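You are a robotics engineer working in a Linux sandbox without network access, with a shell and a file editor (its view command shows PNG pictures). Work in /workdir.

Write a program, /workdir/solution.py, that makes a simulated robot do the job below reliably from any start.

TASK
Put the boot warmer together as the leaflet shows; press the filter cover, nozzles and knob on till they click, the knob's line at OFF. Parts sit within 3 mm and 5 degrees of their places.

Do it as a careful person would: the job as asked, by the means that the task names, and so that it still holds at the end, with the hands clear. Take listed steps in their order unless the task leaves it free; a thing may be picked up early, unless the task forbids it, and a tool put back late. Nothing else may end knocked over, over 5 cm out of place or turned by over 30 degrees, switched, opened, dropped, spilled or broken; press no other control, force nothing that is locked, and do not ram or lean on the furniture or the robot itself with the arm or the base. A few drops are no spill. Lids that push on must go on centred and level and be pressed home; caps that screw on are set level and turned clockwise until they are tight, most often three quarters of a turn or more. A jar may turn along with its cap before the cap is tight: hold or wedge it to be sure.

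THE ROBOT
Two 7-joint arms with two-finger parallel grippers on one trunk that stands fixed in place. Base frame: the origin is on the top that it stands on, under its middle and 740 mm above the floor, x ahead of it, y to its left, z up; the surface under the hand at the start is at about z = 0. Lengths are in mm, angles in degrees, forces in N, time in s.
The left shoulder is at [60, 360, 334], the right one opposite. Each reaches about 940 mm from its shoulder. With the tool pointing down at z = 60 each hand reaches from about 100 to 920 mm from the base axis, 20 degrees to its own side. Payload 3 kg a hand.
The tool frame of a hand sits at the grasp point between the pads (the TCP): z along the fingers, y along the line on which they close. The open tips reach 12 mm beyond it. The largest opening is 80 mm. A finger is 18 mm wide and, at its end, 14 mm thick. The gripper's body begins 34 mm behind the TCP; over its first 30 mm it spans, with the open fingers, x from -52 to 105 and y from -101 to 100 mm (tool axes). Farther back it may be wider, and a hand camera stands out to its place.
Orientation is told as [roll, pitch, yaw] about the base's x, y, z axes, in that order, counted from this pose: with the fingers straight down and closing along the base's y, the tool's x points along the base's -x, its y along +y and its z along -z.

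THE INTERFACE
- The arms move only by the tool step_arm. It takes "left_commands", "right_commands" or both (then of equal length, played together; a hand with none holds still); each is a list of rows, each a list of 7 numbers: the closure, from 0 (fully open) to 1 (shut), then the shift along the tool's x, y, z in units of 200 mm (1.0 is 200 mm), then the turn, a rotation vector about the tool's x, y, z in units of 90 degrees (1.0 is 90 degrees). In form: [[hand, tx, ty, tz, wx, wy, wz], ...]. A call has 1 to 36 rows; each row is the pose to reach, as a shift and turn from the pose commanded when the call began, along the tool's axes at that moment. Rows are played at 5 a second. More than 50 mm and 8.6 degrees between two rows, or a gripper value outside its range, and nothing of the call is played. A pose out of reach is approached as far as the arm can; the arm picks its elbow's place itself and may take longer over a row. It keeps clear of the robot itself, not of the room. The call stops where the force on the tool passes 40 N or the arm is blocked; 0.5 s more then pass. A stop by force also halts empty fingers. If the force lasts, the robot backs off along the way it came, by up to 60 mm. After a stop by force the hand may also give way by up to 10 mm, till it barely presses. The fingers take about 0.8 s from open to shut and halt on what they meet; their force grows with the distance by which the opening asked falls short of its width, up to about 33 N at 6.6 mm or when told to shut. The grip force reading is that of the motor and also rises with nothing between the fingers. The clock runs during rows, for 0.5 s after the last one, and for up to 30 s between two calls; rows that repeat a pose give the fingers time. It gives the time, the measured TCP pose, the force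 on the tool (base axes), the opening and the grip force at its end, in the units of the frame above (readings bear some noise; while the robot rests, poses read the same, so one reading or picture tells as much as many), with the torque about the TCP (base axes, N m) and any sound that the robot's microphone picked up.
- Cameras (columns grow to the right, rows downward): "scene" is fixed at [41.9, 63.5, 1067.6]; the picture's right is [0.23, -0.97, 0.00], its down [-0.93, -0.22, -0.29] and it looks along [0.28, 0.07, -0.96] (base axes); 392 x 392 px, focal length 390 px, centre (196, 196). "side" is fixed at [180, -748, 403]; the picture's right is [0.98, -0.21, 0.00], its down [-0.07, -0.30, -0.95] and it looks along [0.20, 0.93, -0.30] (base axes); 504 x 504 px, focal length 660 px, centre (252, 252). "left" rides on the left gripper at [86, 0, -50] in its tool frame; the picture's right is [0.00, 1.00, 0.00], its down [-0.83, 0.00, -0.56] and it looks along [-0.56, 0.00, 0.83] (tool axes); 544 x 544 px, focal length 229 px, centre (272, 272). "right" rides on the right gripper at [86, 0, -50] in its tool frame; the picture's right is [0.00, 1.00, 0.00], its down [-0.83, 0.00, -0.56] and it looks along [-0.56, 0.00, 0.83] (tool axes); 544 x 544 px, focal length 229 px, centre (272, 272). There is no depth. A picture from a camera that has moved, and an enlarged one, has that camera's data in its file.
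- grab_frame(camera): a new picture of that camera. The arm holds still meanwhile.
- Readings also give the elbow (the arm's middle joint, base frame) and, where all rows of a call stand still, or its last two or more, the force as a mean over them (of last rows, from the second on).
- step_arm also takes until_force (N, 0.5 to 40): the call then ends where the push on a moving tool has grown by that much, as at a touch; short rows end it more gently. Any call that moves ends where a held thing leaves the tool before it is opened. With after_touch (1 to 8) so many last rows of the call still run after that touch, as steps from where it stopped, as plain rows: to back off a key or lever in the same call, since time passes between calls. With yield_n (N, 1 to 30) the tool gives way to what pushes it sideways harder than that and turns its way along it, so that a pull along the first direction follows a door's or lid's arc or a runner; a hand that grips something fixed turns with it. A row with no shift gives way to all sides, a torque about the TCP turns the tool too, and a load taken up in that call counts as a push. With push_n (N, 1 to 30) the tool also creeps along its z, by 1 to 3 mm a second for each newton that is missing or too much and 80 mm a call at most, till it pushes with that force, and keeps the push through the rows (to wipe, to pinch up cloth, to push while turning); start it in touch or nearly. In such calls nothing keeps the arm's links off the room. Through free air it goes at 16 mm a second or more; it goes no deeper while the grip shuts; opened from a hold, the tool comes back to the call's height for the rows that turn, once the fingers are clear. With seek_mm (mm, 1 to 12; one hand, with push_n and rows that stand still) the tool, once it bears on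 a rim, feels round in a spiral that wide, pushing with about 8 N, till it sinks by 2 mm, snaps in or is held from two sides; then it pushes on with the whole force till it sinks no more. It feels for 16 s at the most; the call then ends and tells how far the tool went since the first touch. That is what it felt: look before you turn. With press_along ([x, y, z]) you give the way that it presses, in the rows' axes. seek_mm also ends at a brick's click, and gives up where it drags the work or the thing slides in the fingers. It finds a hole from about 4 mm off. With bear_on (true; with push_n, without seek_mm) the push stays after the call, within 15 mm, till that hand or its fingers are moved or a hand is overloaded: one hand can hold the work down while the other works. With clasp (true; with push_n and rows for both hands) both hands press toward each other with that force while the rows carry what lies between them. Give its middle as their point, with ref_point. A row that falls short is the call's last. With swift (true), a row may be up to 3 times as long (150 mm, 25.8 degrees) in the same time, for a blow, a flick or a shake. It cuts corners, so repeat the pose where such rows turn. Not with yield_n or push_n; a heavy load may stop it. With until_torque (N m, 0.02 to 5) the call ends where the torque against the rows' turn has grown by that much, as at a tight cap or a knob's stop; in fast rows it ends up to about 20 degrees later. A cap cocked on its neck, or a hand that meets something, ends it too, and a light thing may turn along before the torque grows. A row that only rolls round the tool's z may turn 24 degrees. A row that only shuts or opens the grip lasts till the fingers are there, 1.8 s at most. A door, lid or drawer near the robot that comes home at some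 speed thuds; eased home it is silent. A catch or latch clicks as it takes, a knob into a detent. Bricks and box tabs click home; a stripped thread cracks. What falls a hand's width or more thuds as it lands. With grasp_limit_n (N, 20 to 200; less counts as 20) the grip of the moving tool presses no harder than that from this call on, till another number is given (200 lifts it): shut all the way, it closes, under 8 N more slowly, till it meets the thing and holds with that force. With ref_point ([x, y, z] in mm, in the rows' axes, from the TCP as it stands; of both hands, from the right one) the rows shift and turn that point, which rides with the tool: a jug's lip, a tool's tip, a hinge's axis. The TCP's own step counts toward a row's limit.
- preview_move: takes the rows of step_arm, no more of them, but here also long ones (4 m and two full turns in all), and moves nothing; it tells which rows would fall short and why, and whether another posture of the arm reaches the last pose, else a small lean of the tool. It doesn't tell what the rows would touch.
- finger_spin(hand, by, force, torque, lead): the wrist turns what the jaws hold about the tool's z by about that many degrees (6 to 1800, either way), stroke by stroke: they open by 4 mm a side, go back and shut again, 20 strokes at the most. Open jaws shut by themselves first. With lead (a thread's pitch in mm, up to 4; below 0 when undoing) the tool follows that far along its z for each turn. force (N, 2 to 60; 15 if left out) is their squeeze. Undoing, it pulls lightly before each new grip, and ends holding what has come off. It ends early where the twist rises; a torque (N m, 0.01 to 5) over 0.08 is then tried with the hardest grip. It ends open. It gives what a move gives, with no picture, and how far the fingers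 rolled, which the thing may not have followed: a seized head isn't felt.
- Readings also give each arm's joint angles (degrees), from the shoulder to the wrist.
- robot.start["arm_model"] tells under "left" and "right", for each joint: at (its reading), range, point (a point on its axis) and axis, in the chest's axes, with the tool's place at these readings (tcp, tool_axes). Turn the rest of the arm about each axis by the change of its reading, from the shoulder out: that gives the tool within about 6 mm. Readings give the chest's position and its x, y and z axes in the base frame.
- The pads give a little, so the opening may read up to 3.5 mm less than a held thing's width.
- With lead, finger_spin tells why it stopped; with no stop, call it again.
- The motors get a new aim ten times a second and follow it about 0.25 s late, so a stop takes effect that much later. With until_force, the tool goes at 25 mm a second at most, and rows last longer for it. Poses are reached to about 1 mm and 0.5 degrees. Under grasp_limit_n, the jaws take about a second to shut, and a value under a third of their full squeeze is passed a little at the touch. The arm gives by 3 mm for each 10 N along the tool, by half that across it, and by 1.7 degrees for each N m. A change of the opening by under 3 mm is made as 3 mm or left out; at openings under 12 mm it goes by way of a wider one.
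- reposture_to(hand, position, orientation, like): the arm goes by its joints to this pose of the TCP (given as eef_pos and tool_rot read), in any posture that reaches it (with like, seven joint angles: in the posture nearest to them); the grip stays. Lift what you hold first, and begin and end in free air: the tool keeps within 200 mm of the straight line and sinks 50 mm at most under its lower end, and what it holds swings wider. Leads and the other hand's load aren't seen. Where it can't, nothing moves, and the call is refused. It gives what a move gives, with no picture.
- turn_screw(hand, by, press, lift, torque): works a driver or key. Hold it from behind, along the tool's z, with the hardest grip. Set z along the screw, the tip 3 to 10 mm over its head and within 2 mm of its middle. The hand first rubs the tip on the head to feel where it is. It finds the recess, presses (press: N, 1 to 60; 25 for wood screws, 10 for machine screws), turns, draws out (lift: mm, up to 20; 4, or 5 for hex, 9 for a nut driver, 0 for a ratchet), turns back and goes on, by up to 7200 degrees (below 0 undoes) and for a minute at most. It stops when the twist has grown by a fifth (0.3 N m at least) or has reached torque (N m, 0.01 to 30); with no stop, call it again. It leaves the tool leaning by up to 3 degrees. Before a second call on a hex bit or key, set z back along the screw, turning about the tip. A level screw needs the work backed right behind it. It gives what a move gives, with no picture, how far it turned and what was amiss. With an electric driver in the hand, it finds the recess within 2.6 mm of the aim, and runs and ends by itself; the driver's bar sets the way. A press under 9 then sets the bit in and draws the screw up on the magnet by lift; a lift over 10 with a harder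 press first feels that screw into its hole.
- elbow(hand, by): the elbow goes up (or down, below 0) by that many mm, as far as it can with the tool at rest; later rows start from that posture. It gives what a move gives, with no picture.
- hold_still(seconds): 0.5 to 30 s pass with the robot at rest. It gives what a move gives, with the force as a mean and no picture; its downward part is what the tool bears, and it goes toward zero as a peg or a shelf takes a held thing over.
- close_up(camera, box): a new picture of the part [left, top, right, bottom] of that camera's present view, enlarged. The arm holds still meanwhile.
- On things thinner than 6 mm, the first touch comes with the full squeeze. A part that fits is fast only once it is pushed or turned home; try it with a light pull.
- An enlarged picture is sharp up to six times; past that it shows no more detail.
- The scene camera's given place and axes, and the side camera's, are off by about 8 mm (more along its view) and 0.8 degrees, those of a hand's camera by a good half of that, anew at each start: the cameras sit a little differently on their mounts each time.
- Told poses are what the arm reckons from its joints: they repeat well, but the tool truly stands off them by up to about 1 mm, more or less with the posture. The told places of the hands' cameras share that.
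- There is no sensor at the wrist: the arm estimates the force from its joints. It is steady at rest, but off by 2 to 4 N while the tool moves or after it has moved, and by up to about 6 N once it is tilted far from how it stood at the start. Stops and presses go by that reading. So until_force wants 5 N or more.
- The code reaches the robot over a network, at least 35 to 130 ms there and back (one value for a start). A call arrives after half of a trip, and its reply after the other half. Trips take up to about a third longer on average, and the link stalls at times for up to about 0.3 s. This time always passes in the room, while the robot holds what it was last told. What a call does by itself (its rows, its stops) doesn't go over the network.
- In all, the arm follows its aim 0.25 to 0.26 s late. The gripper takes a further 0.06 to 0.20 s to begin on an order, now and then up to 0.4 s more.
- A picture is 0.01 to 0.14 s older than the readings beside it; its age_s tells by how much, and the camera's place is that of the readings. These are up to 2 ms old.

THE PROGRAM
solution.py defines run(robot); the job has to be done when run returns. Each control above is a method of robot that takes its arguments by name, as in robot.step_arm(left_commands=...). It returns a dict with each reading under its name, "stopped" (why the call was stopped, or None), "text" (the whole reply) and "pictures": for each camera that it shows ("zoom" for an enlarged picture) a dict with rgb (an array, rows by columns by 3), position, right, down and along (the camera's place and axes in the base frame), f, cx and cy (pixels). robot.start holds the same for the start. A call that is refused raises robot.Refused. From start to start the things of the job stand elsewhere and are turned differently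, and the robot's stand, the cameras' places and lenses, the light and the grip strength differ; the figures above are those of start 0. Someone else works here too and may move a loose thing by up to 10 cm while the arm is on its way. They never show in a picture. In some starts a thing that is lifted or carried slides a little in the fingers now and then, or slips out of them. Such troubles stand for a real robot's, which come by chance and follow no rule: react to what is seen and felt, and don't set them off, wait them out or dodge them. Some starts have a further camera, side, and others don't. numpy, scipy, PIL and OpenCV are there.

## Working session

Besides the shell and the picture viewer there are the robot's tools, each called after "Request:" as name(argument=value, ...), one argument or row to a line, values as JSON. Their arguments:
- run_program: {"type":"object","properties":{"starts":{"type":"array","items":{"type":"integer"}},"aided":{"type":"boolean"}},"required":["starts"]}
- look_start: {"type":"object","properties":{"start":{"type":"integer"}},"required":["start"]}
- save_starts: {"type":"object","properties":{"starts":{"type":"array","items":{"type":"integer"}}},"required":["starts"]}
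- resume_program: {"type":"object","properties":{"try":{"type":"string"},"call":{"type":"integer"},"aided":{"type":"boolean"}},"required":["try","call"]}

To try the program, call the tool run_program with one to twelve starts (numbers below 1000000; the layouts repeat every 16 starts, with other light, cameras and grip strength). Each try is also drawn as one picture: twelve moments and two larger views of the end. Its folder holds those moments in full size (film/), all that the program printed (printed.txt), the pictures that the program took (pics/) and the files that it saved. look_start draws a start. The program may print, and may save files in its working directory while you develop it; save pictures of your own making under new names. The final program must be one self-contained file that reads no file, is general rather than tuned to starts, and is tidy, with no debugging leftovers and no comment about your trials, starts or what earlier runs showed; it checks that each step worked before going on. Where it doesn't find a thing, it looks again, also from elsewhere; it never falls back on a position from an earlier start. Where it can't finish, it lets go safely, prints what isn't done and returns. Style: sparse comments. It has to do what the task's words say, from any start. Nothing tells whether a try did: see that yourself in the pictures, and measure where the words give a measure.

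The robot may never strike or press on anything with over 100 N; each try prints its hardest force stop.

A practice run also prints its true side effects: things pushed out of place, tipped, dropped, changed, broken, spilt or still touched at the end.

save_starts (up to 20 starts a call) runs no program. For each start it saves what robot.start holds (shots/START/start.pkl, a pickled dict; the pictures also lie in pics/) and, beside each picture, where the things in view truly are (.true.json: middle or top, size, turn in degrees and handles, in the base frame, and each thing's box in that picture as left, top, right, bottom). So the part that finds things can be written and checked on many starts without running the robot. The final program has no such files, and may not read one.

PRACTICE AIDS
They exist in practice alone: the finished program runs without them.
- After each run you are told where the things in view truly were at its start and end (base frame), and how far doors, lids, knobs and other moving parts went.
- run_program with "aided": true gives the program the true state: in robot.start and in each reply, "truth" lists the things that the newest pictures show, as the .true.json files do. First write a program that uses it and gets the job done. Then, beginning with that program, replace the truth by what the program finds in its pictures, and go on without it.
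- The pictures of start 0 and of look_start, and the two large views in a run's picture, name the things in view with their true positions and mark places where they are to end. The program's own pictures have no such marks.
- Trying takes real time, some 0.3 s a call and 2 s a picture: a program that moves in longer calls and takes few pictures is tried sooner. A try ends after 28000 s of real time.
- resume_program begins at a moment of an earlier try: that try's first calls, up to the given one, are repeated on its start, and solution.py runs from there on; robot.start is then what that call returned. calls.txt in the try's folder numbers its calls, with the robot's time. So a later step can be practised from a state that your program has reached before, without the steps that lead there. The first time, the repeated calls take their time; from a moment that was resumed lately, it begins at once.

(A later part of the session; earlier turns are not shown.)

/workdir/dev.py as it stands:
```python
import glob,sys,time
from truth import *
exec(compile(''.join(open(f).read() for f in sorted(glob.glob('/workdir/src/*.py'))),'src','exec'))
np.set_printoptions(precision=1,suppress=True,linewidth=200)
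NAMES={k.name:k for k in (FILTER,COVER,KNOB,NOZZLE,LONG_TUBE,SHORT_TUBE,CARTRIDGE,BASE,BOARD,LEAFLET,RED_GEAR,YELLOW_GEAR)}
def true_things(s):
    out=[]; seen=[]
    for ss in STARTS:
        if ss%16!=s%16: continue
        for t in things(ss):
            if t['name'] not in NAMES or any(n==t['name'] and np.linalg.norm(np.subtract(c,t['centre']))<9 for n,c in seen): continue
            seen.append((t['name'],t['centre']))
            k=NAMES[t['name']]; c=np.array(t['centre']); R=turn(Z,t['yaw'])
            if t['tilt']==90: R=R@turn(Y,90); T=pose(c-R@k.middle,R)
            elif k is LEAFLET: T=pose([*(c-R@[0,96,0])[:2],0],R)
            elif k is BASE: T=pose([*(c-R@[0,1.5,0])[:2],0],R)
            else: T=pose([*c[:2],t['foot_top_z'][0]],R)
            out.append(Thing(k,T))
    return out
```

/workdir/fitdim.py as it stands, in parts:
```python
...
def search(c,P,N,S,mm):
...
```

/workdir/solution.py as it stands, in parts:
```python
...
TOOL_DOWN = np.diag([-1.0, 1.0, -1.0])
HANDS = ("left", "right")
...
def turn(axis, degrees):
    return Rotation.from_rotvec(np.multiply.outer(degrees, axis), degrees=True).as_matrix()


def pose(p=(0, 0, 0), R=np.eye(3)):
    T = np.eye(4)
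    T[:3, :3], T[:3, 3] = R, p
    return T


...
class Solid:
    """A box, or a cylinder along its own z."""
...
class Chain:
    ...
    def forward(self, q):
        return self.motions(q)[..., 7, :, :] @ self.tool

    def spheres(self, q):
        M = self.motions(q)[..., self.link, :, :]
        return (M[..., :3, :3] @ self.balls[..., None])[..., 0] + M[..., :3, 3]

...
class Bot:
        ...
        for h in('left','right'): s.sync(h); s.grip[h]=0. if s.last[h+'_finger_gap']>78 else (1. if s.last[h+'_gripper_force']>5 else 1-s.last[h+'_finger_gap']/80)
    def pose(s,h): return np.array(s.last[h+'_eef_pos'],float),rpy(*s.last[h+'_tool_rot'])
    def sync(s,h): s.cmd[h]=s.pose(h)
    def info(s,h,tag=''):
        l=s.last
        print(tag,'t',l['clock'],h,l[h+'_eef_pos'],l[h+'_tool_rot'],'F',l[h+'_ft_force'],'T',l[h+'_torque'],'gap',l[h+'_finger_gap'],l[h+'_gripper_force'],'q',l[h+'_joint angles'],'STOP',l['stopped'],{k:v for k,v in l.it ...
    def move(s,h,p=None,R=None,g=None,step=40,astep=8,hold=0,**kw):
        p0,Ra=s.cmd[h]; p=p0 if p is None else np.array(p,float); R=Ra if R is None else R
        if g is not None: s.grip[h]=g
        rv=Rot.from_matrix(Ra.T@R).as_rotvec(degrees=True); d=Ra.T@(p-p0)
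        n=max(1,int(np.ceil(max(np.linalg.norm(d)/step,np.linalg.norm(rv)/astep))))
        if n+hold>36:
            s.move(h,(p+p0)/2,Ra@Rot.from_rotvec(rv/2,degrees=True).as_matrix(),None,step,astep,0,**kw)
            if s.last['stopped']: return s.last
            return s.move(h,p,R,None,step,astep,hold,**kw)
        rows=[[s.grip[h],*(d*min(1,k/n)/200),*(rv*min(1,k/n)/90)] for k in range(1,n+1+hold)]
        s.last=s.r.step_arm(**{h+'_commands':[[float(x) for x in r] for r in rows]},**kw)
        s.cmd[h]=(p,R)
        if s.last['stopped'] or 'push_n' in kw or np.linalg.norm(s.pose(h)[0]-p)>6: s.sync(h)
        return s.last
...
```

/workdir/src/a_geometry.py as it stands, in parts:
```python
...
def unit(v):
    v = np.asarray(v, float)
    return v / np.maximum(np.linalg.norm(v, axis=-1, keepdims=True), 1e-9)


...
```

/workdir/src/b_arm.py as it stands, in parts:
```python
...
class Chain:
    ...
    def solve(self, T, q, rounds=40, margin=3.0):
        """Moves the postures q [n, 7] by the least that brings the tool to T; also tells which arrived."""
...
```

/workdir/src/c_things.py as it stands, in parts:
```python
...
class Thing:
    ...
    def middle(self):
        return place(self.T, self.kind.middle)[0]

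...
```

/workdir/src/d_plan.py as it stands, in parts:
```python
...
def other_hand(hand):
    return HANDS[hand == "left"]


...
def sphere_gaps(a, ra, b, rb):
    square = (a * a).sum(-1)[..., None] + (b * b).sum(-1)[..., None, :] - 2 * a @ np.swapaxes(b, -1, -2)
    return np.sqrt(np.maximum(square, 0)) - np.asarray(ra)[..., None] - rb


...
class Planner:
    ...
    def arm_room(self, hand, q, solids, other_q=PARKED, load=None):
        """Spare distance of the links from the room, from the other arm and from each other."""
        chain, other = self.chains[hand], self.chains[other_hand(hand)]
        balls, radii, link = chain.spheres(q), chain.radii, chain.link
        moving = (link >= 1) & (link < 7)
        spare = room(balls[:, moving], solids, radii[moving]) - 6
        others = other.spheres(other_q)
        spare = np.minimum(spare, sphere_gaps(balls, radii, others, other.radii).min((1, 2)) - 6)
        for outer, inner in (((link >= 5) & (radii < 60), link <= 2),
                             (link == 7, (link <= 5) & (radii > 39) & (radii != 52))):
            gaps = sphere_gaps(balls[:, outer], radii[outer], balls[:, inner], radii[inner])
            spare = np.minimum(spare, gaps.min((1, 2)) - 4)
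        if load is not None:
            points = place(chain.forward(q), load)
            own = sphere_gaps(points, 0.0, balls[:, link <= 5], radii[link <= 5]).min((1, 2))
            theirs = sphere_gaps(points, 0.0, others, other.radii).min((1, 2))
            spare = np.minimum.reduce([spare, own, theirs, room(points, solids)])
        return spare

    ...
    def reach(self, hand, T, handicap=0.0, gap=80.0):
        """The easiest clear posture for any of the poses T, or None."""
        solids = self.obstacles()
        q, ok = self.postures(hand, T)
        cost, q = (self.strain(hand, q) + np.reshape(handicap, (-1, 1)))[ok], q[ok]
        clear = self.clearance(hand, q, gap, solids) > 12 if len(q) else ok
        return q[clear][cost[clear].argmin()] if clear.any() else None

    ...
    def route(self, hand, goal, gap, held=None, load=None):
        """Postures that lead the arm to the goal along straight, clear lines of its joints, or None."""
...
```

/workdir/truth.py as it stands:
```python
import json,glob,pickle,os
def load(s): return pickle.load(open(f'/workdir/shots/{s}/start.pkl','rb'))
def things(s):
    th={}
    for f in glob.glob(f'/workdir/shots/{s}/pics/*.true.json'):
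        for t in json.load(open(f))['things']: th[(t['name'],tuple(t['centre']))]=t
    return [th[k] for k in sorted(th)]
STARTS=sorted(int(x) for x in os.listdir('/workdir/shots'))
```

```bash
cd /workdir; cat > build.sh <<'E'
#!/bin/bash
# build.sh [extra.py] : concatenates the sources (and an experiment) into solution.py
cd /workdir; cat src/*.py "$@" > solution.py; python3 -m py_compile solution.py
E
chmod +x build.sh; mkdir -p exp
cat > exp/selfcol.py <<'E'

def run(robot):
    np.set_printoptions(precision=0,suppress=True,linewidth=200)
    P=Planner(robot.start); last=[robot.start]
    def upd(r):
        last[0]=r
        for h in HANDS: P.q[h]=np.array(r[h+'_joint angles'],float)
        return r
    def tool(h): return pose(last[0][h+'_eef_pos'],Rotation.from_euler('xyz',last[0][h+'_tool_rot'],degrees=True).as_matrix()@TOOL_DOWN)
    def rep(h,q):
        T=P.chains[h].forward(q)
        try: upd(robot.reposture_to(hand=h,position=T[:3,3].tolist(),orientation=Rotation.from_matrix(T[:3,:3]@TOOL_DOWN).as_euler('xyz',degrees=True).tolist(),like=[float(x) for x in q]))
        except robot.Refused as e: print('REFUSED',h,q,e); return False
        print('rep',h,q,'->',P.q[h],last[0]['stopped'],last[0]['clock']); return True
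    def go(h,q):
        w=P.route(h,q,80)
        if not w: print('no route',q); return False
        return all(rep(h,x) for x in w)
    def gaps(h):
        c,o=P.chains[h],P.chains[other_hand(h)]; G=sphere_gaps(c.spheres(P.q[h]),c.radii,o.spheres(P.q[other_hand(h)]),o.radii); a,b=np.unravel_index(G.argmin(),G.shape)
        return f'gap {G.min():.0f} ({a} L{c.link[a]},{b} L{o.link[b]})'
    def slide(h,d,n=6):
        T=tool(h); v=T[:3,:3].T@np.array(d,float)
        rows=[[0.,*map(float,v*k/n/200),0.,0.,0.] for k in range(1,n+1)]
        pv=robot.preview_move(**{h+'_commands':rows}); 
        upd(robot.step_arm(**{h+'_commands':rows})); e=tool(h)[:3,3]-T[:3,3]-d
        print('slide',h,tool(h)[:3,3],'err',e,gaps(h),P.q[h],last[0]['stopped'],last[0][h+'_ft_force'],'|',pv.get(h+' hand would fall short')); return np.linalg.norm(e)<4
    for h in HANDS: slide(h,(0,0,120))
    park=np.array([-40,-55,0,80,0,115,-45.])
    go('left',park); go('right',PARKED); P.unseen=[Solid((270,200,0),(700,500,100))]
    P.things=[]
    import pickle
    pics=[robot.grab_frame(camera=c)['pictures'][c] for c in ('scene','side')]
    for p,yaw,d in (((260,300,130),180,(-1,0,0)),((260,330,130),90,(-1,0,0)),((240,240,130),135,(-.7,.7,0))):
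        T=pose(p,turn(Z,yaw)@TOOL_DOWN); q=P.reach('right',T[None])
        if q is None: print('no reach',p); continue
        home=P.q['right'].copy()
        if not go('right',q): continue
        for k in range(12):
            if not slide('right',np.array(d)*12,2): break
        robot.grab_frame(camera='scene')
        slide('right',-np.array(d)*60)
E
./build.sh exp/selfcol.py; python3 -c "
from dev import *
P=Planner(load(0)); c=P.chains['left']
for q1 in (-40,0,40):
    q=np.array([q1,-55,0,80,0,115,-45.]); print(q1,c.spheres(q)[[5,8,9,10]],c.forward(q)[:3,3])
print([(t.kind.name,t.middle) for t in true_things(9) if t.middle[0]<300])"
```

```text
-40 [[106.3 304.9 334.2]
 [ 13.7 415.2 334.2]
 [ 82.5 333.2 264.2]
 [ -6.5 350.  374.4]] [118.5 409.2 864. ]
0 [[ 60.  288.  334.2]
 [ 59.9 432.  334.2]
 [ 60.  325.  264.2]
 [  2.6 395.  374.4]] [136.4 360.1 864. ]
40 [[ 13.7 304.9 334.2]
 [106.2 415.2 334.2]
 [ 37.5 333.2 264.2]
 [ 38.5 423.7 374.4]] [118.5 310.9 864. ]
[('air filter', array([217., 393.,  12.])), ('filter cover', array([184., 258.,  14.])), ('long tube', array([188., 483.,  80.])), ('short tube', array([156., 591.,  50.])), ('short tube', array([225., 541.,  16.])), ('timer knob', array([157., 140.,  10.]))]
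```

```bash
cd /workdir; sed -i 's/park=np.array(\[-40/park=np.array([40/' exp/selfcol.py; ./build.sh exp/selfcol.py
```

```text
(no output)
```

Request:
run_program(
  starts=[9],
)

```text
start 9: the program ran to its end; ended at 21 s after 26 calls; force stops 0; side effects: none; picture: runs/010_start9/film.png
truly, at the start (base frame, mm): warmer base middle [359.0, 315.0, 43.0], turned -90.0 degrees; long tube middle [475.0, 510.0, 80.0], turned -103.0 degrees; long tube middle [188.0, 483.0, 80.0], turned 74.0 degrees; short tube middle [156.0, 591.0, 50.0], turned 18.0 degrees; short tube middle [225.0, 541.0, 16.0], turned 89.0 degrees; charcoal cartridge middle [596.0, 628.0, 21.0], turned 167.0 degrees; charcoal cartridge middle [489.0, 675.0, 21.0], turned -24.0 degrees; air filter middle [217.0, 393.0, 12.0], turned -170.0 degrees; nozzle middle [367.0, 86.0, 21.0], turned -14.0 degrees; nozzle middle [416.0, -23.0, 21.0], turned -176.0 degrees; nozzle middle [459.0, 98.0, 21.0], turned -124.0 degrees; nozzle middle [531.0, 66.0, 21.0], turned -168.0 degrees; filter cover middle [184.0, 258.0, 14.0], turned -123.0 degrees; timer knob middle [157.0, 140.0, 10.0], turned -108.0 degrees; leaflet middle [619.0, 340.0, 133.0], turned -89.0 degrees; small gear middle [358.0, -123.0, 10.0], turned -79.0 degrees
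truly, at the end (base frame, mm): warmer base middle [359.0, 315.0, 43.0], turned -90.0 degrees; long tube middle [475.0, 510.0, 80.0], turned -103.0 degrees; long tube middle [188.0, 483.0, 80.0], turned 74.0 degrees; short tube middle [156.0, 591.0, 50.0], turned 18.0 degrees; short tube middle [225.0, 541.0, 16.0], turned 89.0 degrees; charcoal cartridge middle [596.0, 628.0, 21.0], turned 167.0 degrees; charcoal cartridge middle [489.0, 675.0, 21.0], turned -24.0 degrees; air filter middle [217.0, 393.0, 12.0], turned -170.0 degrees; nozzle middle [367.0, 86.0, 21.0], turned -14.0 degrees; nozzle middle [416.0, -23.0, 21.0], turned -176.0 degrees; nozzle middle [459.0, 98.0, 21.0], turned -124.0 degrees; nozzle middle [531.0, 66.0, 21.0], turned -168.0 degrees; filter cover middle [184.0, 258.0, 14.0], turned -123.0 degrees; timer knob middle [157.0, 140.0, 10.0], turned -108.0 degrees; small gear middle [273.0, -123.0, 10.0], turned -90.0 degrees; leaflet middle [619.0, 340.0, 133.0], turned -89.0 degrees
slide left [ 69. 780. 467.] err [ 0. -0. -0.] gap 314 (14 L2,29 L5) [-85. -25.  -3. 125.  -2.  81. -87.] None [0.7, 0.3, 0.4] | None
slide right [577.  85. 416.] err [-0. -1. -0.] gap 297 (31 L5,15 L3) [37. 24.  5. 74. -2. 83. 42.] None [0.5, 0.5, 1.0] | None
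no route [ 40. -55.   0.  80.   0. 115. -45.]
no route [  0. -55.   0.  80.   0. 115. -45.]
rep right [ 44.  45.  36.  92. -31.  53. -89.] -> [ 44.  45.  36.  92. -31.  53. -90.] None 8.1
slide right [248. 300. 130.] err [ 1. -0. -0.] gap 14 (37 L6,5 L1) [ 44.  44.  36.  93. -31.  53. -88.] None [0.2, 1.6, 0.2] | None
slide right [248. 300. 130.] err [11.  0. -0.] gap 14 (37 L6,5 L1) [ 44.  44.  36.  93. -31.  53. -88.] None [0.2, 0.7, 0.4] | row 1, 2 (row 1: the arm would meet the other arm; short by 5.0 mm and 0.0 degrees; no clear posture reaches the last pose from here; it does with the tool turned by [15.0, 0.0, 0.0] degrees about the base axes)
slide right [307. 300. 130.] err [-0. -1.  0.] gap 49 (34 L5,5 L1) [ 42.  47.  35.  88. -31.  55. -94.] None [0.8, 0.7, 1.5] | None
REFUSED right [ 43.  53.  42.  83. -38.  59.   3.] it found no way there; nothing moved
rep right [ 61.  29.  14. 102.  -9.  53. -74.] -> [ 60.  29.  15. 102. -10.  53. -74.] None 13.9
rep right [ 73.  29.  -0. 110.   0.  41. -62.] -> [ 71.  28.   2. 111.  -2.  41. -60.] None 15.1
slide right [231. 248. 130.] err [-1.  0.  0.] gap 30 (37 L6,5 L1) [ 72.  29.   3. 109.  -2.  41. -59.] None [-1.7, 0.2, 1.5] | None
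slide right [223. 256. 129.] err [ 0. -0. -1.] gap 19 (37 L6,5 L1) [ 73.  30.   3. 108.  -2.  42. -58.] None [-1.9, -0.1, 0.4] | None
slide right [220. 259. 130.] err [ 6. -6.  1.] gap 16 (37 L6,5 L1) [ 73.  30.   3. 107.  -2.  42. -58.] None [-2.3, 0.4, 1.3] | row 2 (row 2: the arm would meet the other arm; short by 8.0 mm and 0.0 degrees; no clear posture reaches the last pose from here; it does with the tool turned by [11.0, -11.0, 0.0] degrees about the base axes)
slide right [262. 217. 130.] err [ 0.  0. -0.] gap 75 (37 L6,5 L1) [ 68.  26.   3. 114.  -2.  39. -63.] None [-4.9, 0.6, -0.6] | None
```

```bash
cd /workdir; sed -i 's/moving = (link >= 1) & (link < 7)/moving = (link >= 2) \& (link < 7)/' src/d_plan.py
python3 - <<'E'
s=open('exp/selfcol.py').read()
a=s.index("    for p,yaw,d in")
s=s[:a]+'''    for p,yaw,tilt,d in (((260,300,110),180,0,(-1,0,0)),((260,335,110),180,0,(-1,0,0)),((270,390,110),180,0,(-1,0,0)),((270,380,110),0,0,(-1,0,0)),((260,330,110),90,0,(-1,0,0)),((240,240,110),135,0,(-.7,.7,0)),((220,200,110),45,0,(-.7,.7,0))):
        T=pose(p,turn(Z,yaw)@TOOL_DOWN@turn(Y,tilt)); q=P.reach('right',T[None])
        if q is None: print('no reach',p); continue
        if not go('right',q): continue
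        for k in range(12):
            if not slide('right',np.array(d)*14,2): break
        slide('right',-np.array(d)*60)
        rep('right',P.q['right'])
'''
s=s.replace("print('slide',h,","(np.linalg.norm(e)>=4 or last[0]['stopped']) and print('slide',h,").replace("        print('rep',h,q,'->',P.q[h],last[0]['stopped'],last[0]['clock']); return True","        return True")
open('exp/selfcol.py','w').write(s)
E
./build.sh exp/selfcol.py
```

```text
(no output)
```

Request:
run_program(
  starts=[9],
)

```text
start 9: the program ran to its end; ended at 22 s after 16 calls; force stops 0; side effects: none; picture: runs/011_start9/film.png
truly, at the start (base frame, mm): warmer base middle [359.0, 315.0, 43.0], turned -90.0 degrees; long tube middle [475.0, 510.0, 80.0], turned -103.0 degrees; long tube middle [188.0, 483.0, 80.0], turned 74.0 degrees; short tube middle [156.0, 591.0, 50.0], turned 18.0 degrees; short tube middle [225.0, 541.0, 16.0], turned 89.0 degrees; charcoal cartridge middle [596.0, 628.0, 21.0], turned 167.0 degrees; charcoal cartridge middle [489.0, 675.0, 21.0], turned -24.0 degrees; air filter middle [217.0, 393.0, 12.0], turned -170.0 degrees; nozzle middle [367.0, 86.0, 21.0], turned -14.0 degrees; nozzle middle [416.0, -23.0, 21.0], turned -176.0 degrees; nozzle middle [459.0, 98.0, 21.0], turned -124.0 degrees; nozzle middle [531.0, 66.0, 21.0], turned -168.0 degrees; filter cover middle [184.0, 258.0, 14.0], turned -123.0 degrees; timer knob middle [157.0, 140.0, 10.0], turned -108.0 degrees; leaflet middle [619.0, 340.0, 133.0], turned -89.0 degrees; small gear middle [358.0, -123.0, 10.0], turned -79.0 degrees
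truly, at the end (base frame, mm): warmer base middle [359.0, 315.0, 43.0], turned -90.0 degrees; long tube middle [475.0, 510.0, 80.0], turned -103.0 degrees; long tube middle [188.0, 483.0, 80.0], turned 74.0 degrees; short tube middle [156.0, 591.0, 50.0], turned 18.0 degrees; short tube middle [225.0, 541.0, 16.0], turned 89.0 degrees; charcoal cartridge middle [596.0, 628.0, 21.0], turned 167.0 degrees; charcoal cartridge middle [489.0, 675.0, 21.0], turned -24.0 degrees; air filter middle [217.0, 393.0, 12.0], turned -170.0 degrees; nozzle middle [367.0, 86.0, 21.0], turned -14.0 degrees; nozzle middle [416.0, -23.0, 21.0], turned -176.0 degrees; nozzle middle [459.0, 98.0, 21.0], turned -124.0 degrees; nozzle middle [531.0, 66.0, 21.0], turned -168.0 degrees; filter cover middle [184.0, 258.0, 14.0], turned -123.0 degrees; timer knob middle [157.0, 140.0, 10.0], turned -108.0 degrees; small gear middle [273.0, -123.0, 10.0], turned -90.0 degrees; small gear middle [358.0, -123.0, 10.0], turned -79.0 degrees
no reach (260, 300, 110)
no reach (260, 335, 110)
no reach (270, 390, 110)
no reach (270, 380, 110)
no reach (260, 330, 110)
no reach (240, 240, 110)
slide right [204. 216. 110.] err [ 4. -4.  0.] gap 33 (49 L7,2 L0) [ 74.  26.   2. 118.  -1.  36.  32.] None [1.4, -0.5, 0.8] | row 2 (row 2: the arm would meet the robot's body; short by 5.0 mm and 0.0 degrees; no clear posture reaches the last pose from here; it does with the tool turned by [0.0, 15.0, 0.0] degrees about the base axes)
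```

```bash
cd /workdir; sed -i 's/Solid((270,200,0),(700,500,100))/Solid((280,200,0),(700,500,80))/; s/,110),/,115),/g' exp/selfcol.py; ./build.sh exp/selfcol.py
```

```text
(no output)
```

Request:
run_program(
  starts=[9],
)

```text
start 9: the program ran to its end; ended at 40 s after 38 calls; force stops 0; side effects: none; picture: runs/012_start9/film.png
truly, at the start (base frame, mm): warmer base middle [359.0, 315.0, 43.0], turned -90.0 degrees; long tube middle [475.0, 510.0, 80.0], turned -103.0 degrees; long tube middle [188.0, 483.0, 80.0], turned 74.0 degrees; short tube middle [156.0, 591.0, 50.0], turned 18.0 degrees; short tube middle [225.0, 541.0, 16.0], turned 89.0 degrees; charcoal cartridge middle [596.0, 628.0, 21.0], turned 167.0 degrees; charcoal cartridge middle [489.0, 675.0, 21.0], turned -24.0 degrees; air filter middle [217.0, 393.0, 12.0], turned -170.0 degrees; nozzle middle [367.0, 86.0, 21.0], turned -14.0 degrees; nozzle middle [416.0, -23.0, 21.0], turned -176.0 degrees; nozzle middle [459.0, 98.0, 21.0], turned -124.0 degrees; nozzle middle [531.0, 66.0, 21.0], turned -168.0 degrees; filter cover middle [184.0, 258.0, 14.0], turned -123.0 degrees; timer knob middle [157.0, 140.0, 10.0], turned -108.0 degrees; leaflet middle [619.0, 340.0, 133.0], turned -89.0 degrees; small gear middle [358.0, -123.0, 10.0], turned -79.0 degrees
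truly, at the end (base frame, mm): warmer base middle [359.0, 315.0, 43.0], turned -90.0 degrees; long tube middle [475.0, 510.0, 80.0], turned -103.0 degrees; long tube middle [188.0, 483.0, 80.0], turned 74.0 degrees; short tube middle [156.0, 591.0, 50.0], turned 18.0 degrees; short tube middle [225.0, 541.0, 16.0], turned 89.0 degrees; charcoal cartridge middle [596.0, 628.0, 21.0], turned 167.0 degrees; charcoal cartridge middle [489.0, 675.0, 21.0], turned -24.0 degrees; air filter middle [217.0, 393.0, 12.0], turned -170.0 degrees; nozzle middle [367.0, 86.0, 21.0], turned -14.0 degrees; nozzle middle [416.0, -23.0, 21.0], turned -176.0 degrees; nozzle middle [459.0, 98.0, 21.0], turned -124.0 degrees; nozzle middle [531.0, 66.0, 21.0], turned -168.0 degrees; filter cover middle [184.0, 258.0, 14.0], turned -123.0 degrees; timer knob middle [157.0, 140.0, 10.0], turned -108.0 degrees; small gear middle [273.0, -123.0, 10.0], turned -90.0 degrees; small gear middle [358.0, -123.0, 10.0], turned -79.0 degrees
slide right [244. 300. 115.] err [12.  0.  0.] gap 10 (37 L6,8 L1) [ 48.  45.  32.  93. -29.  51. -89.] None [1.1, 0.5, 1.5] | row 1, 2 (row 1: the arm would meet the other arm; short by 5.0 mm and 0.0 degrees; no clear posture reaches the last pose from here; it does with the tool turned by [15.0, 0.0, 0.0] degrees about the base axes)
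no reach (260, 335, 115)
no reach (270, 390, 115)
no reach (270, 380, 115)
REFUSED right [ 41.  55.  44.  82. -42.  59.   5.] it found no way there; nothing moved
slide right [217. 263. 115.] err [ 6. -6.  0.] gap 9 (37 L6,8 L1) [ 73.  32.   3. 106.  -2.  41. -58.] None [0.4, -1.0, 1.6] | row 2 (row 2: the arm would meet the other arm; short by 9.0 mm and 0.0 degrees; no clear posture reaches the last pose from here; it does with the tool turned by [11.0, -11.0, 0.0] degrees about the base axes)
slide right [201. 220. 115.] err [ 10. -10.  -0.] gap 26 (49 L7,2 L0) [ 75.  26.   2. 117.  -2.  36.  32.] None [0.3, -1.2, 0.4] | row 1, 2 (row 1: the arm would meet the robot's body; short by 7.0 mm and 0.0 degrees; no clear posture reaches the last pose from here; it does with the tool turned by [0.0, 15.0, 0.0] degrees about the base axes)
```

```bash
cd /workdir; cat runs/012_start9/calls.txt | cut -c1-260 | head -12; ls runs/012_start9 runs/012_start9/pics
```

```text
1 0.1 s preview_move
2 1.9 s step_arm
3 2.0 s preview_move
4 3.9 s step_arm
5 9.8 s reposture_to
6 12.8 s reposture_to
7 12.9 s grab_frame
8 13.1 s grab_frame
9 16.9 s reposture_to
10 17.0 s preview_move
11 18.0 s step_arm
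12 18.1 s preview_move
runs/012_start9:
calls.txt
film
film.png
pics
printed.txt
solution.py

runs/012_start9/pics:
000_left.json
000_left.png
000_right.json
000_right.png
000_scene.json
000_scene.png
000_side.json
000_side.png
008_scene.json
008_scene.png
009_side.json
009_side.png
```

View /workdir/runs/012_start9/film.png

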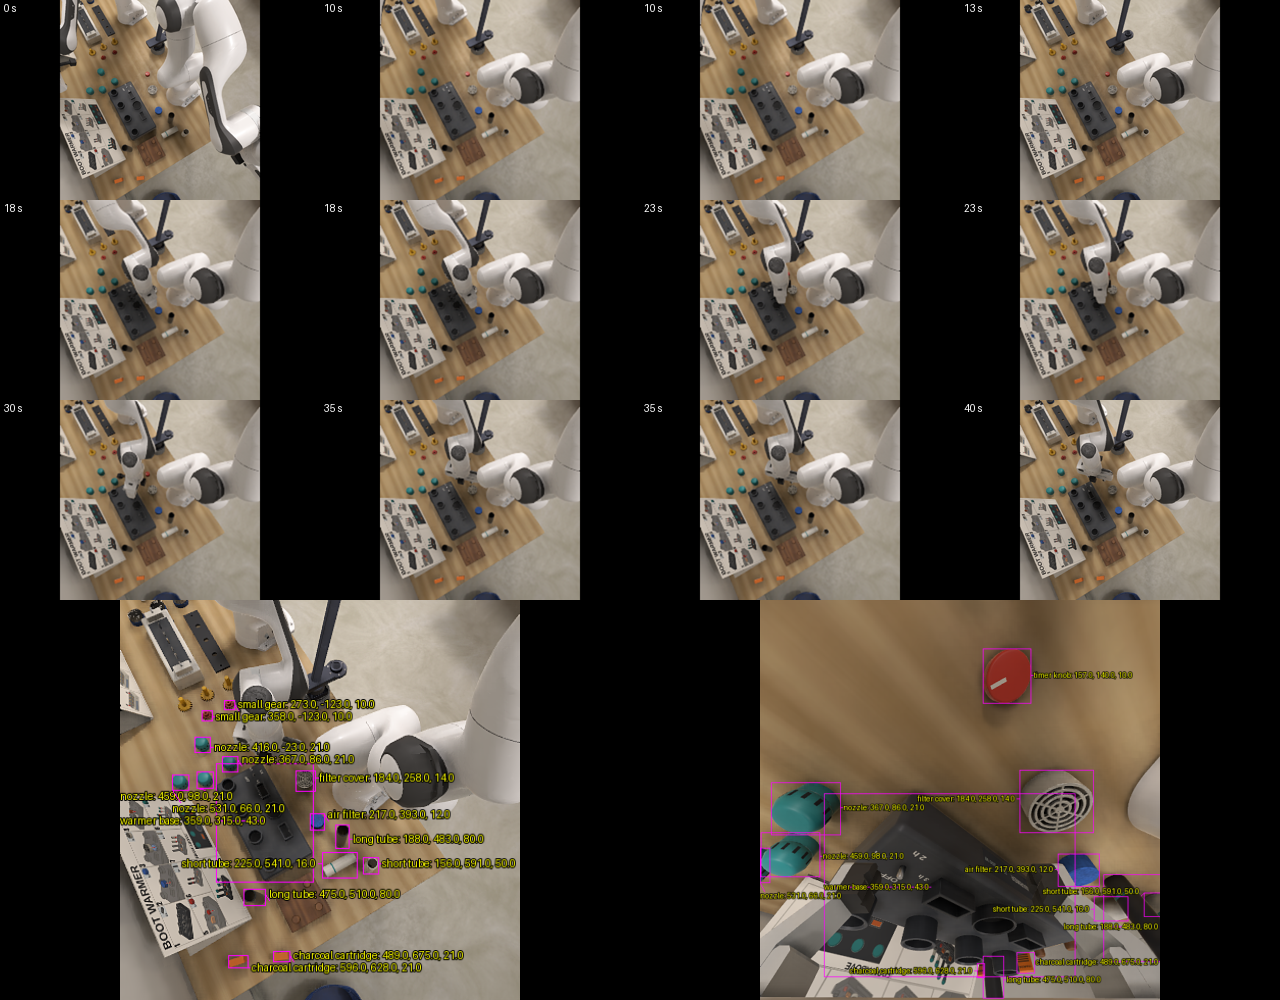

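```bash
cd /workdir; python3 - <<'E'
s=open('exp/selfcol.py').read()
a=s.index("    park=np.array")
s=s[:a]+'''    def rp(h,q):
        q=np.array(q,float); t=last[0]['clock']; go(h,q); print(h,q,'->',P.q[h],round(last[0]['clock']-t,1),last[0]['text'][:100].replace('\\n',' '))
    rp('right',PARKED)
    rp('left',[40,-55,0,80,0,115,-45]); rp('left',[40,-55,0,80,0,115,-45])
    rp('left',[0,-55,0,80,0,115,-45]); rp('left',[40,-55,0,80,0,115,-45])
    rp('left',[-40,-55,0,80,0,115,-45]); rp('left',[40,-45,0,95,0,90,-45]); rp('left',[90,-55,0,80,0,115,-45]); rp('left',[150,0,0,60,0,115,-45])
'''
open('exp/rp.py','w').write(s)
E
./build.sh exp/rp.py
```

```text
(no output)
```

Request:
run_program(
  starts=[9],
)

```text
start 9: the program ran to its end; ended at 33 s after 14 calls; force stops 0; side effects: none; picture: runs/013_start9/film.png
truly, at the start (base frame, mm): warmer base middle [359.0, 315.0, 43.0], turned -90.0 degrees; long tube middle [475.0, 510.0, 80.0], turned -103.0 degrees; long tube middle [188.0, 483.0, 80.0], turned 74.0 degrees; short tube middle [156.0, 591.0, 50.0], turned 18.0 degrees; short tube middle [225.0, 541.0, 16.0], turned 89.0 degrees; charcoal cartridge middle [596.0, 628.0, 21.0], turned 167.0 degrees; charcoal cartridge middle [489.0, 675.0, 21.0], turned -24.0 degrees; air filter middle [217.0, 393.0, 12.0], turned -170.0 degrees; nozzle middle [367.0, 86.0, 21.0], turned -14.0 degrees; nozzle middle [416.0, -23.0, 21.0], turned -176.0 degrees; nozzle middle [459.0, 98.0, 21.0], turned -124.0 degrees; nozzle middle [531.0, 66.0, 21.0], turned -168.0 degrees; filter cover middle [184.0, 258.0, 14.0], turned -123.0 degrees; timer knob middle [157.0, 140.0, 10.0], turned -108.0 degrees; leaflet middle [619.0, 340.0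, 133.0], turned -89.0 degrees; small gear middle [358.0, -123.0, 10.0], turned -79.0 degrees
truly, at the end (base frame, mm): warmer base middle [359.0, 315.0, 43.0], turned -90.0 degrees; long tube middle [475.0, 510.0, 80.0], turned -103.0 degrees; long tube middle [188.0, 483.0, 80.0], turned 74.0 degrees; short tube middle [156.0, 591.0, 50.0], turned 18.0 degrees; short tube middle [225.0, 541.0, 16.0], turned 89.0 degrees; charcoal cartridge middle [596.0, 628.0, 21.0], turned 167.0 degrees; charcoal cartridge middle [489.0, 675.0, 21.0], turned -24.0 degrees; air filter middle [217.0, 393.0, 12.0], turned -170.0 degrees; nozzle middle [367.0, 86.0, 21.0], turned -14.0 degrees; nozzle middle [416.0, -23.0, 21.0], turned -176.0 degrees; nozzle middle [459.0, 98.0, 21.0], turned -124.0 degrees; nozzle middle [531.0, 66.0, 21.0], turned -168.0 degrees; filter cover middle [184.0, 258.0, 14.0], turned -123.0 degrees; timer knob middle [157.0, 140.0, 10.0], turned -108.0 degrees
right [  0. -55.   0.  80.   0. 115. -45.] -> [  0. -55.   0.  80.  -0. 115. -45.] 3.0 clock: 6.9 left_eef_pos: [69.2, 779.7, 466.6] left_tool_rot: [0.0, 0.0, 0.0] left_ft_force: [0.3, 1.
left [ 40. -55.   0.  80.   0. 115. -45.] -> [ 97. -51.   9.  76. -37. 128. -11.] 5.9 clock: 12.8 left_eef_pos: [118.3, 310.8, 864.1] left_tool_rot: [30.6, -27.0, -92.4] left_ft_force: [
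left [ 40. -55.   0.  80.   0. 115. -45.] -> [ 40. -55.   0.  80.   0. 115. -45.] 2.4 clock: 15.2 left_eef_pos: [118.3, 310.9, 864.1] left_tool_rot: [30.6, -26.9, -92.6] left_ft_force: [
left [  0. -55.   0.  80.   0. 115. -45.] -> [  0. -55.   0.  80.   0. 115. -45.] 2.0 clock: 17.2 left_eef_pos: [136.5, 359.4, 863.4] left_tool_rot: [30.5, -27.2, -52.4] left_ft_force: [
left [ 40. -55.   0.  80.   0. 115. -45.] -> [ 40. -55.   0.  80.   0. 115. -45.] 1.9 clock: 19.1 left_eef_pos: [118.1, 310.9, 863.6] left_tool_rot: [30.7, -26.9, -92.5] left_ft_force: [
left [-40. -55.   0.  80.   0. 115. -45.] -> [-38. -55.   0.  80.  -1. 115. -44.] 3.1 clock: 22.2 left_eef_pos: [118.0, 409.0, 863.2] left_tool_rot: [30.5, -27.1, -12.2] left_ft_force: [
left [ 40. -45.   0.  95.   0.  90. -45.] -> [ 39. -45.   0.  95.   0.  90. -45.] 3.0 clock: 25.2 left_eef_pos: [271.4, 181.8, 823.8] left_tool_rot: [30.6, -26.9, -92.4] left_ft_force: [
left [ 90. -55.   0.  80.   0. 115. -45.] -> [ 88. -55.  -0.  80.   1. 115. -46.] 2.2 clock: 27.4 left_eef_pos: [59.6, 283.9, 863.9] left_tool_rot: [30.6, -26.9, -142.5] left_ft_force: [
left [150.   0.   0.  60.   0. 115. -45.] -> [142.  -0.   8.  60.   0. 115. -45.] 5.1 clock: 32.5 left_eef_pos: [-355.2, 120.0, 714.6] left_tool_rot: [3.5, -3.6, 164.8] left_ft_force: [0
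```

```bash
cd /workdir; python3 - <<'E'
s=open('exp/selfcol.py').read()
a=s.index("    park=np.array")
s=s[:a]+'''    import pickle
    def split(h,q):
        q0=P.q[h].copy(); n=int(abs(q-q0).max()//35)+1
        for k in range(1,n+1): rep(h,q0+(q-q0)*k/n)
    split('right',PARKED); split('left',np.array([40,-55,0,80,0,115,-45.])); rep('left',np.array([40,-55,0,80,0,115,-45.]))
    rng=np.random.default_rng(1); out=[]
    for q0 in ([55,25,0,90,0,65,10],[35,35,35,90,-25,62,-80]):
        split('right',np.array(q0,float)); rep('right',np.array(q0,float)); T0=tool('right'); print(T0[:3,3],P.q)
        for n in range(130):
            az=np.radians(rng.uniform(-75,25)); d=np.array([np.cos(az),np.sin(az),0]); z=rng.choice([28,28,40,85])
            yaw0=np.degrees(np.arctan2(-T0[1,0],-T0[0,0])); R=turn(Z,yaw0+rng.uniform(-100,100))@TOOL_DOWN@turn(Y,rng.choice([-15,0,0,15,30]))
            A=pose(np.array([60,360,z])+330*d,R); B=pose(np.array([60,360,z])+100*d,R)
            rows=[]
            for T in [A]+[pose(A[:3,3]+(B[:3,3]-A[:3,3])*k/23,R) for k in range(8,24)]:
                D=np.linalg.inv(T0)@T; rows.append([0.,*map(float,D[:3,3]/200),*map(float,Rotation.from_matrix(D[:3,:3]).as_rotvec(degrees=True)/90)])
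            pv=robot.preview_move(right_commands=rows); out.append((dict(P.q),T0,A,B,pv.get('right hand would fall short')))
            if n<2: print(pv['text'])
    pickle.dump(out,open('probe.pkl','wb'))
'''
open('exp/probe.py','w').write(s)
E
./build.sh exp/probe.py; python3 -c "
from dev import *
P=Planner(load(9)); c=P.chains['right']
for q in ([55,25,0,90,0,65,10],[35,35,35,90,-25,62,-80]): print(c.forward(np.array(q,float)))"
```

```text
[[ -0.7  -0.7  -0.  449.3]
 [ -0.7   0.7   0.  196.3]
 [ -0.    0.   -1.  291.1]
 [  0.    0.    0.    1. ]]
[[  0.9  -0.4   0.  379.5]
 [ -0.4  -0.9  -0.  253. ]
 [  0.   -0.   -1.  234.4]
 [  0.    0.    0.    1. ]]
```

Request:
run_program(
  starts=[9],
)

```text
start 9: the program ran to its end; ended at 64 s after 281 calls; force stops 0; side effects: none; picture: runs/014_start9/film.png
truly, at the start (base frame, mm): warmer base middle [359.0, 315.0, 43.0], turned -90.0 degrees; long tube middle [475.0, 510.0, 80.0], turned -103.0 degrees; long tube middle [188.0, 483.0, 80.0], turned 74.0 degrees; short tube middle [156.0, 591.0, 50.0], turned 18.0 degrees; short tube middle [225.0, 541.0, 16.0], turned 89.0 degrees; charcoal cartridge middle [596.0, 628.0, 21.0], turned 167.0 degrees; charcoal cartridge middle [489.0, 675.0, 21.0], turned -24.0 degrees; air filter middle [217.0, 393.0, 12.0], turned -170.0 degrees; nozzle middle [367.0, 86.0, 21.0], turned -14.0 degrees; nozzle middle [416.0, -23.0, 21.0], turned -176.0 degrees; nozzle middle [459.0, 98.0, 21.0], turned -124.0 degrees; nozzle middle [531.0, 66.0, 21.0], turned -168.0 degrees; filter cover middle [184.0, 258.0, 14.0], turned -123.0 degrees; timer knob middle [157.0, 140.0, 10.0], turned -108.0 degrees; leaflet middle [619.0, 340.0, 133.0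], turned -89.0 degrees; small gear middle [358.0, -123.0, 10.0], turned -79.0 degrees
truly, at the end (base frame, mm): warmer base middle [359.0, 315.0, 43.0], turned -90.0 degrees; long tube middle [475.0, 510.0, 80.0], turned -103.0 degrees; long tube middle [188.0, 483.0, 80.0], turned 74.0 degrees; short tube middle [156.0, 591.0, 50.0], turned 18.0 degrees; short tube middle [225.0, 541.0, 16.0], turned 89.0 degrees; charcoal cartridge middle [596.0, 628.0, 21.0], turned 167.0 degrees; charcoal cartridge middle [489.0, 675.0, 21.0], turned -24.0 degrees; air filter middle [217.0, 393.0, 12.0], turned -170.0 degrees; nozzle middle [367.0, 86.0, 21.0], turned -14.0 degrees; nozzle middle [416.0, -23.0, 21.0], turned -176.0 degrees; nozzle middle [459.0, 98.0, 21.0], turned -124.0 degrees; nozzle middle [531.0, 66.0, 21.0], turned -168.0 degrees; filter cover middle [184.0, 258.0, 14.0], turned -123.0 degrees; timer knob middle [157.0, 140.0, 10.0], turned -108.0 degrees; leaflet middle [619.0, 340.0, 133.0], turned -89.0 degrees; peg board middle [372.0, 578.0, 18.0], turned -91.0 degrees
[450. 196. 291.] {'left': array([ 40., -55.,  -0.,  80.,   0., 115., -45.]), 'right': array([54., 25.,  2., 90., -1., 65., 10.])}
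right hand would fall short: row 15, 16, 17 (row 15: the arm would meet the other arm; short by 9.0 mm and 0.0 degrees; no clear posture reaches the last pose from here)
right hand would fall short: row 1, 2, 3, 4, 5, 6, 7, 8, 9, 10, 11, 12, 13, 14, 15, 16, 17 (row 1: the arm is stretched; short by 139.0 mm and 6.0 degrees; no clear posture reaches the last pose from here)
[380. 252. 234.] {'left': array([ 40., -55.,  -0.,  80.,   0., 115., -45.]), 'right': array([ 35.,  35.,  34.,  90., -25.,  62., -80.])}
right hand would fall short: row 10, 11, 12, 13, 14, 15, 16, 17 (row 10: the arm would meet the other arm; short by 10.0 mm and 0.0 degrees; no clear posture reaches the last pose from here)
right hand would fall short: row 1, 2, 3, 4, 5, 6, 7, 8, 9, 10, 11, 12, 13, 14, 15, 16, 17 (row 1: the arm is stretched; short by 127.0 mm and 18.0 degrees; no clear posture reaches the last pose from here)
```

```bash
cd /workdir; cat > t_probe.py <<'E'
from dev import *
import re,collections
out=pickle.load(open('runs/014_start9/probe.pkl','rb')); P=Planner(load(9)); c,o=P.chains['right'],P.chains['left']
data=[]; why=collections.Counter()
for q,T0,A,B,txt in out:
    m=txt and re.search(r'\(row (\d+): ([^;]*); short by ([\d.]+) mm and ([\d.]+)',txt)
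    if not m: why['none']+=1; continue
    k,reason,short=int(m[1]),m[2],float(m[3]); why[reason,k==1]+=1
    if k==1 or 'meet' not in reason: continue
    d=unit(B[:3,3]-A[:3,3]); stop=pose(A[:3,3]+d*(10*(k+6)-short),A[:3,:3])
    qq=q['right'][None]
    for Ta,Tb in((T0,A),(A,stop)):
        rv=Rotation.from_matrix(Ta[:3,:3].T@Tb[:3,:3]).as_rotvec()
        for f in np.linspace(0,1,16)[1:]:
            qq,ok=c.solve(pose(Ta[:3,3]+f*(Tb[:3,3]-Ta[:3,3]),Ta[:3,:3]@Rotation.from_rotvec(rv*f).as_matrix()),qq,margin=0)
    G=sphere_gaps(c.spheres(qq[0]),c.radii,o.spheres(q['left']),o.radii); a,b=np.unravel_index(G.argmin(),G.shape)
    data.append((qq[0],q['left'],stop,reason,a,b,G.min()))
print(why)
by=collections.defaultdict(list)
for q,ql,T,reason,a,b,g in data: by[reason[-9:],int(a),int(c.link[a]),int(b),int(o.link[b])].append(round(g))
for k in sorted(by): print(k,sorted(by[k]))
pickle.dump(data,open('probe_data.pkl','wb'))
print(o.spheres(data[0][1])[:15], np.c_[np.arange(len(c.link)),c.link,c.radii].T.astype(int))
E
python3 t_probe.py
```

```text
Counter({("the arm would meet the robot's body", False): 180, ('the arm is stretched', True): 63, ('the arm would meet the other arm', False): 16, ("the arm would meet the robot's body", True): 1})
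("ot's body", 34, 5, 2, 0) [7, 16, 24, 27, 30, 30, 32]
("ot's body", 34, 5, 3, 0) [-7, 23, 37]
("ot's body", 34, 5, 8, 1) [38]
("ot's body", 34, 5, 9, 1) [1, 6, 12, 14, 14, 14, 16, 18, 18, 19, 23, 25, 28, 29, 32, 33, 36, 42]
("ot's body", 37, 6, 9, 1) [34, 36, 37, 39, 40]
("ot's body", 38, 6, 2, 0) [-4, -2, 6, 9, 14, 28]
("ot's body", 38, 6, 3, 0) [10, 14, 24]
("ot's body", 38, 6, 5, 1) [29, 32]
("ot's body", 38, 6, 6, 1) [9]
("ot's body", 38, 6, 8, 1) [27]
("ot's body", 38, 6, 9, 1) [-7, -6, -2, 25]
("ot's body", 42, 7, 0, 0) [29, 30, 38, 39, 39, 40, 40, 40, 42, 44, 45, 47, 48, 51]
("ot's body", 43, 7, 0, 0) [28, 31, 32, 33, 33, 34, 35, 35, 36, 37, 37, 37, 37, 38, 38, 39, 39, 39, 40, 40]
("ot's body", 43, 7, 1, 0) [28, 33, 34, 35, 37, 39, 39, 39, 40]
("ot's body", 43, 7, 9, 1) [32, 36, 37]
("ot's body", 48, 7, 0, 0) [31, 32, 34, 36, 36, 36, 36, 38, 38, 38, 38, 40, 40, 42, 43]
("ot's body", 49, 7, 0, 0) [14, 25, 29, 30, 33, 33, 34, 35, 36, 36, 36, 36, 36, 36, 37, 37, 37, 37, 37, 38, 39, 40, 40, 100]
("ot's body", 49, 7, 1, 0) [22, 24, 30, 34, 34, 35, 37, 37, 37, 38, 38]
("ot's body", 49, 7, 9, 1) [14, 16, 35]
("ot's body", 50, 7, 0, 0) [32, 35, 36, 36, 36, 37, 37, 38, 39, 41, 41, 43, 55]
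("ot's body", 52, 7, 0, 0) [36, 36, 36, 37, 37, 38, 38, 39, 39, 39, 39, 39, 40, 40, 42, 42, 43]
('other arm', 34, 5, 2, 0) [-17, -2, 0, 6, 11]
('other arm', 34, 5, 3, 0) [10, 14]
('other arm', 34, 5, 7, 1) [-2, 14]
('other arm', 38, 6, 2, 0) [-1]
('other arm', 38, 6, 3, 0) [10, 15]
('other arm', 38, 6, 7, 1) [10]
('other arm', 38, 6, 8, 1) [7]
('other arm', 50, 7, 1, 0) [-4, 2]
[[  59.8  359.8  133.9]
 [  59.8  359.8  183.9]
 [  59.8  359.8  233.9]
 [  59.8  359.8  283.9]
 [  59.8  359.8  333.9]
 [  14.   304.2  333.9]
 [  44.5  341.3  333.9]
 [  75.   378.3  333.9]
 [ 105.5  415.4  333.9]
 [  37.5  332.8  263.9]
 [  37.7  423.3  374. ]
 [   2.1  441.3  401.2]
 [ -33.5  459.4  428.3]
 [ -69.2  477.4  455.5]
 [-104.8  495.4  482.7]] [[ 0  1  2  3  4  5  6  7  8  9 10 11 12 13 14 15 16 17 18 19 20 21 22 23 24 25 26 27 28 29 30 31 32 33 34 35 36 37 38 39 40 41 42 43 44 45 46 47 48 49 50 51 52 53 54]
 [ 0  0  0  0  0  1  1  1  1  1  2  2  2  2  2  3  3  3  3  3  3  4  4  4  5  5  5  5  5  5  5  5  5  5  5  6  6  6  6  6  6  6  7  7  7  7  7  7  7  7  7  7  7  7  7]
 [60 60 60 60 60 60 60 60 60 62 62 62 62 62 62 60 60 60 58 58 58 60 60 60 60 60 60 40 40 40 40 40 52 52 52 54 54 54 50 50 50 50 40 40 40 40 40 40 40 40 26 20 30 28 28]]
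```

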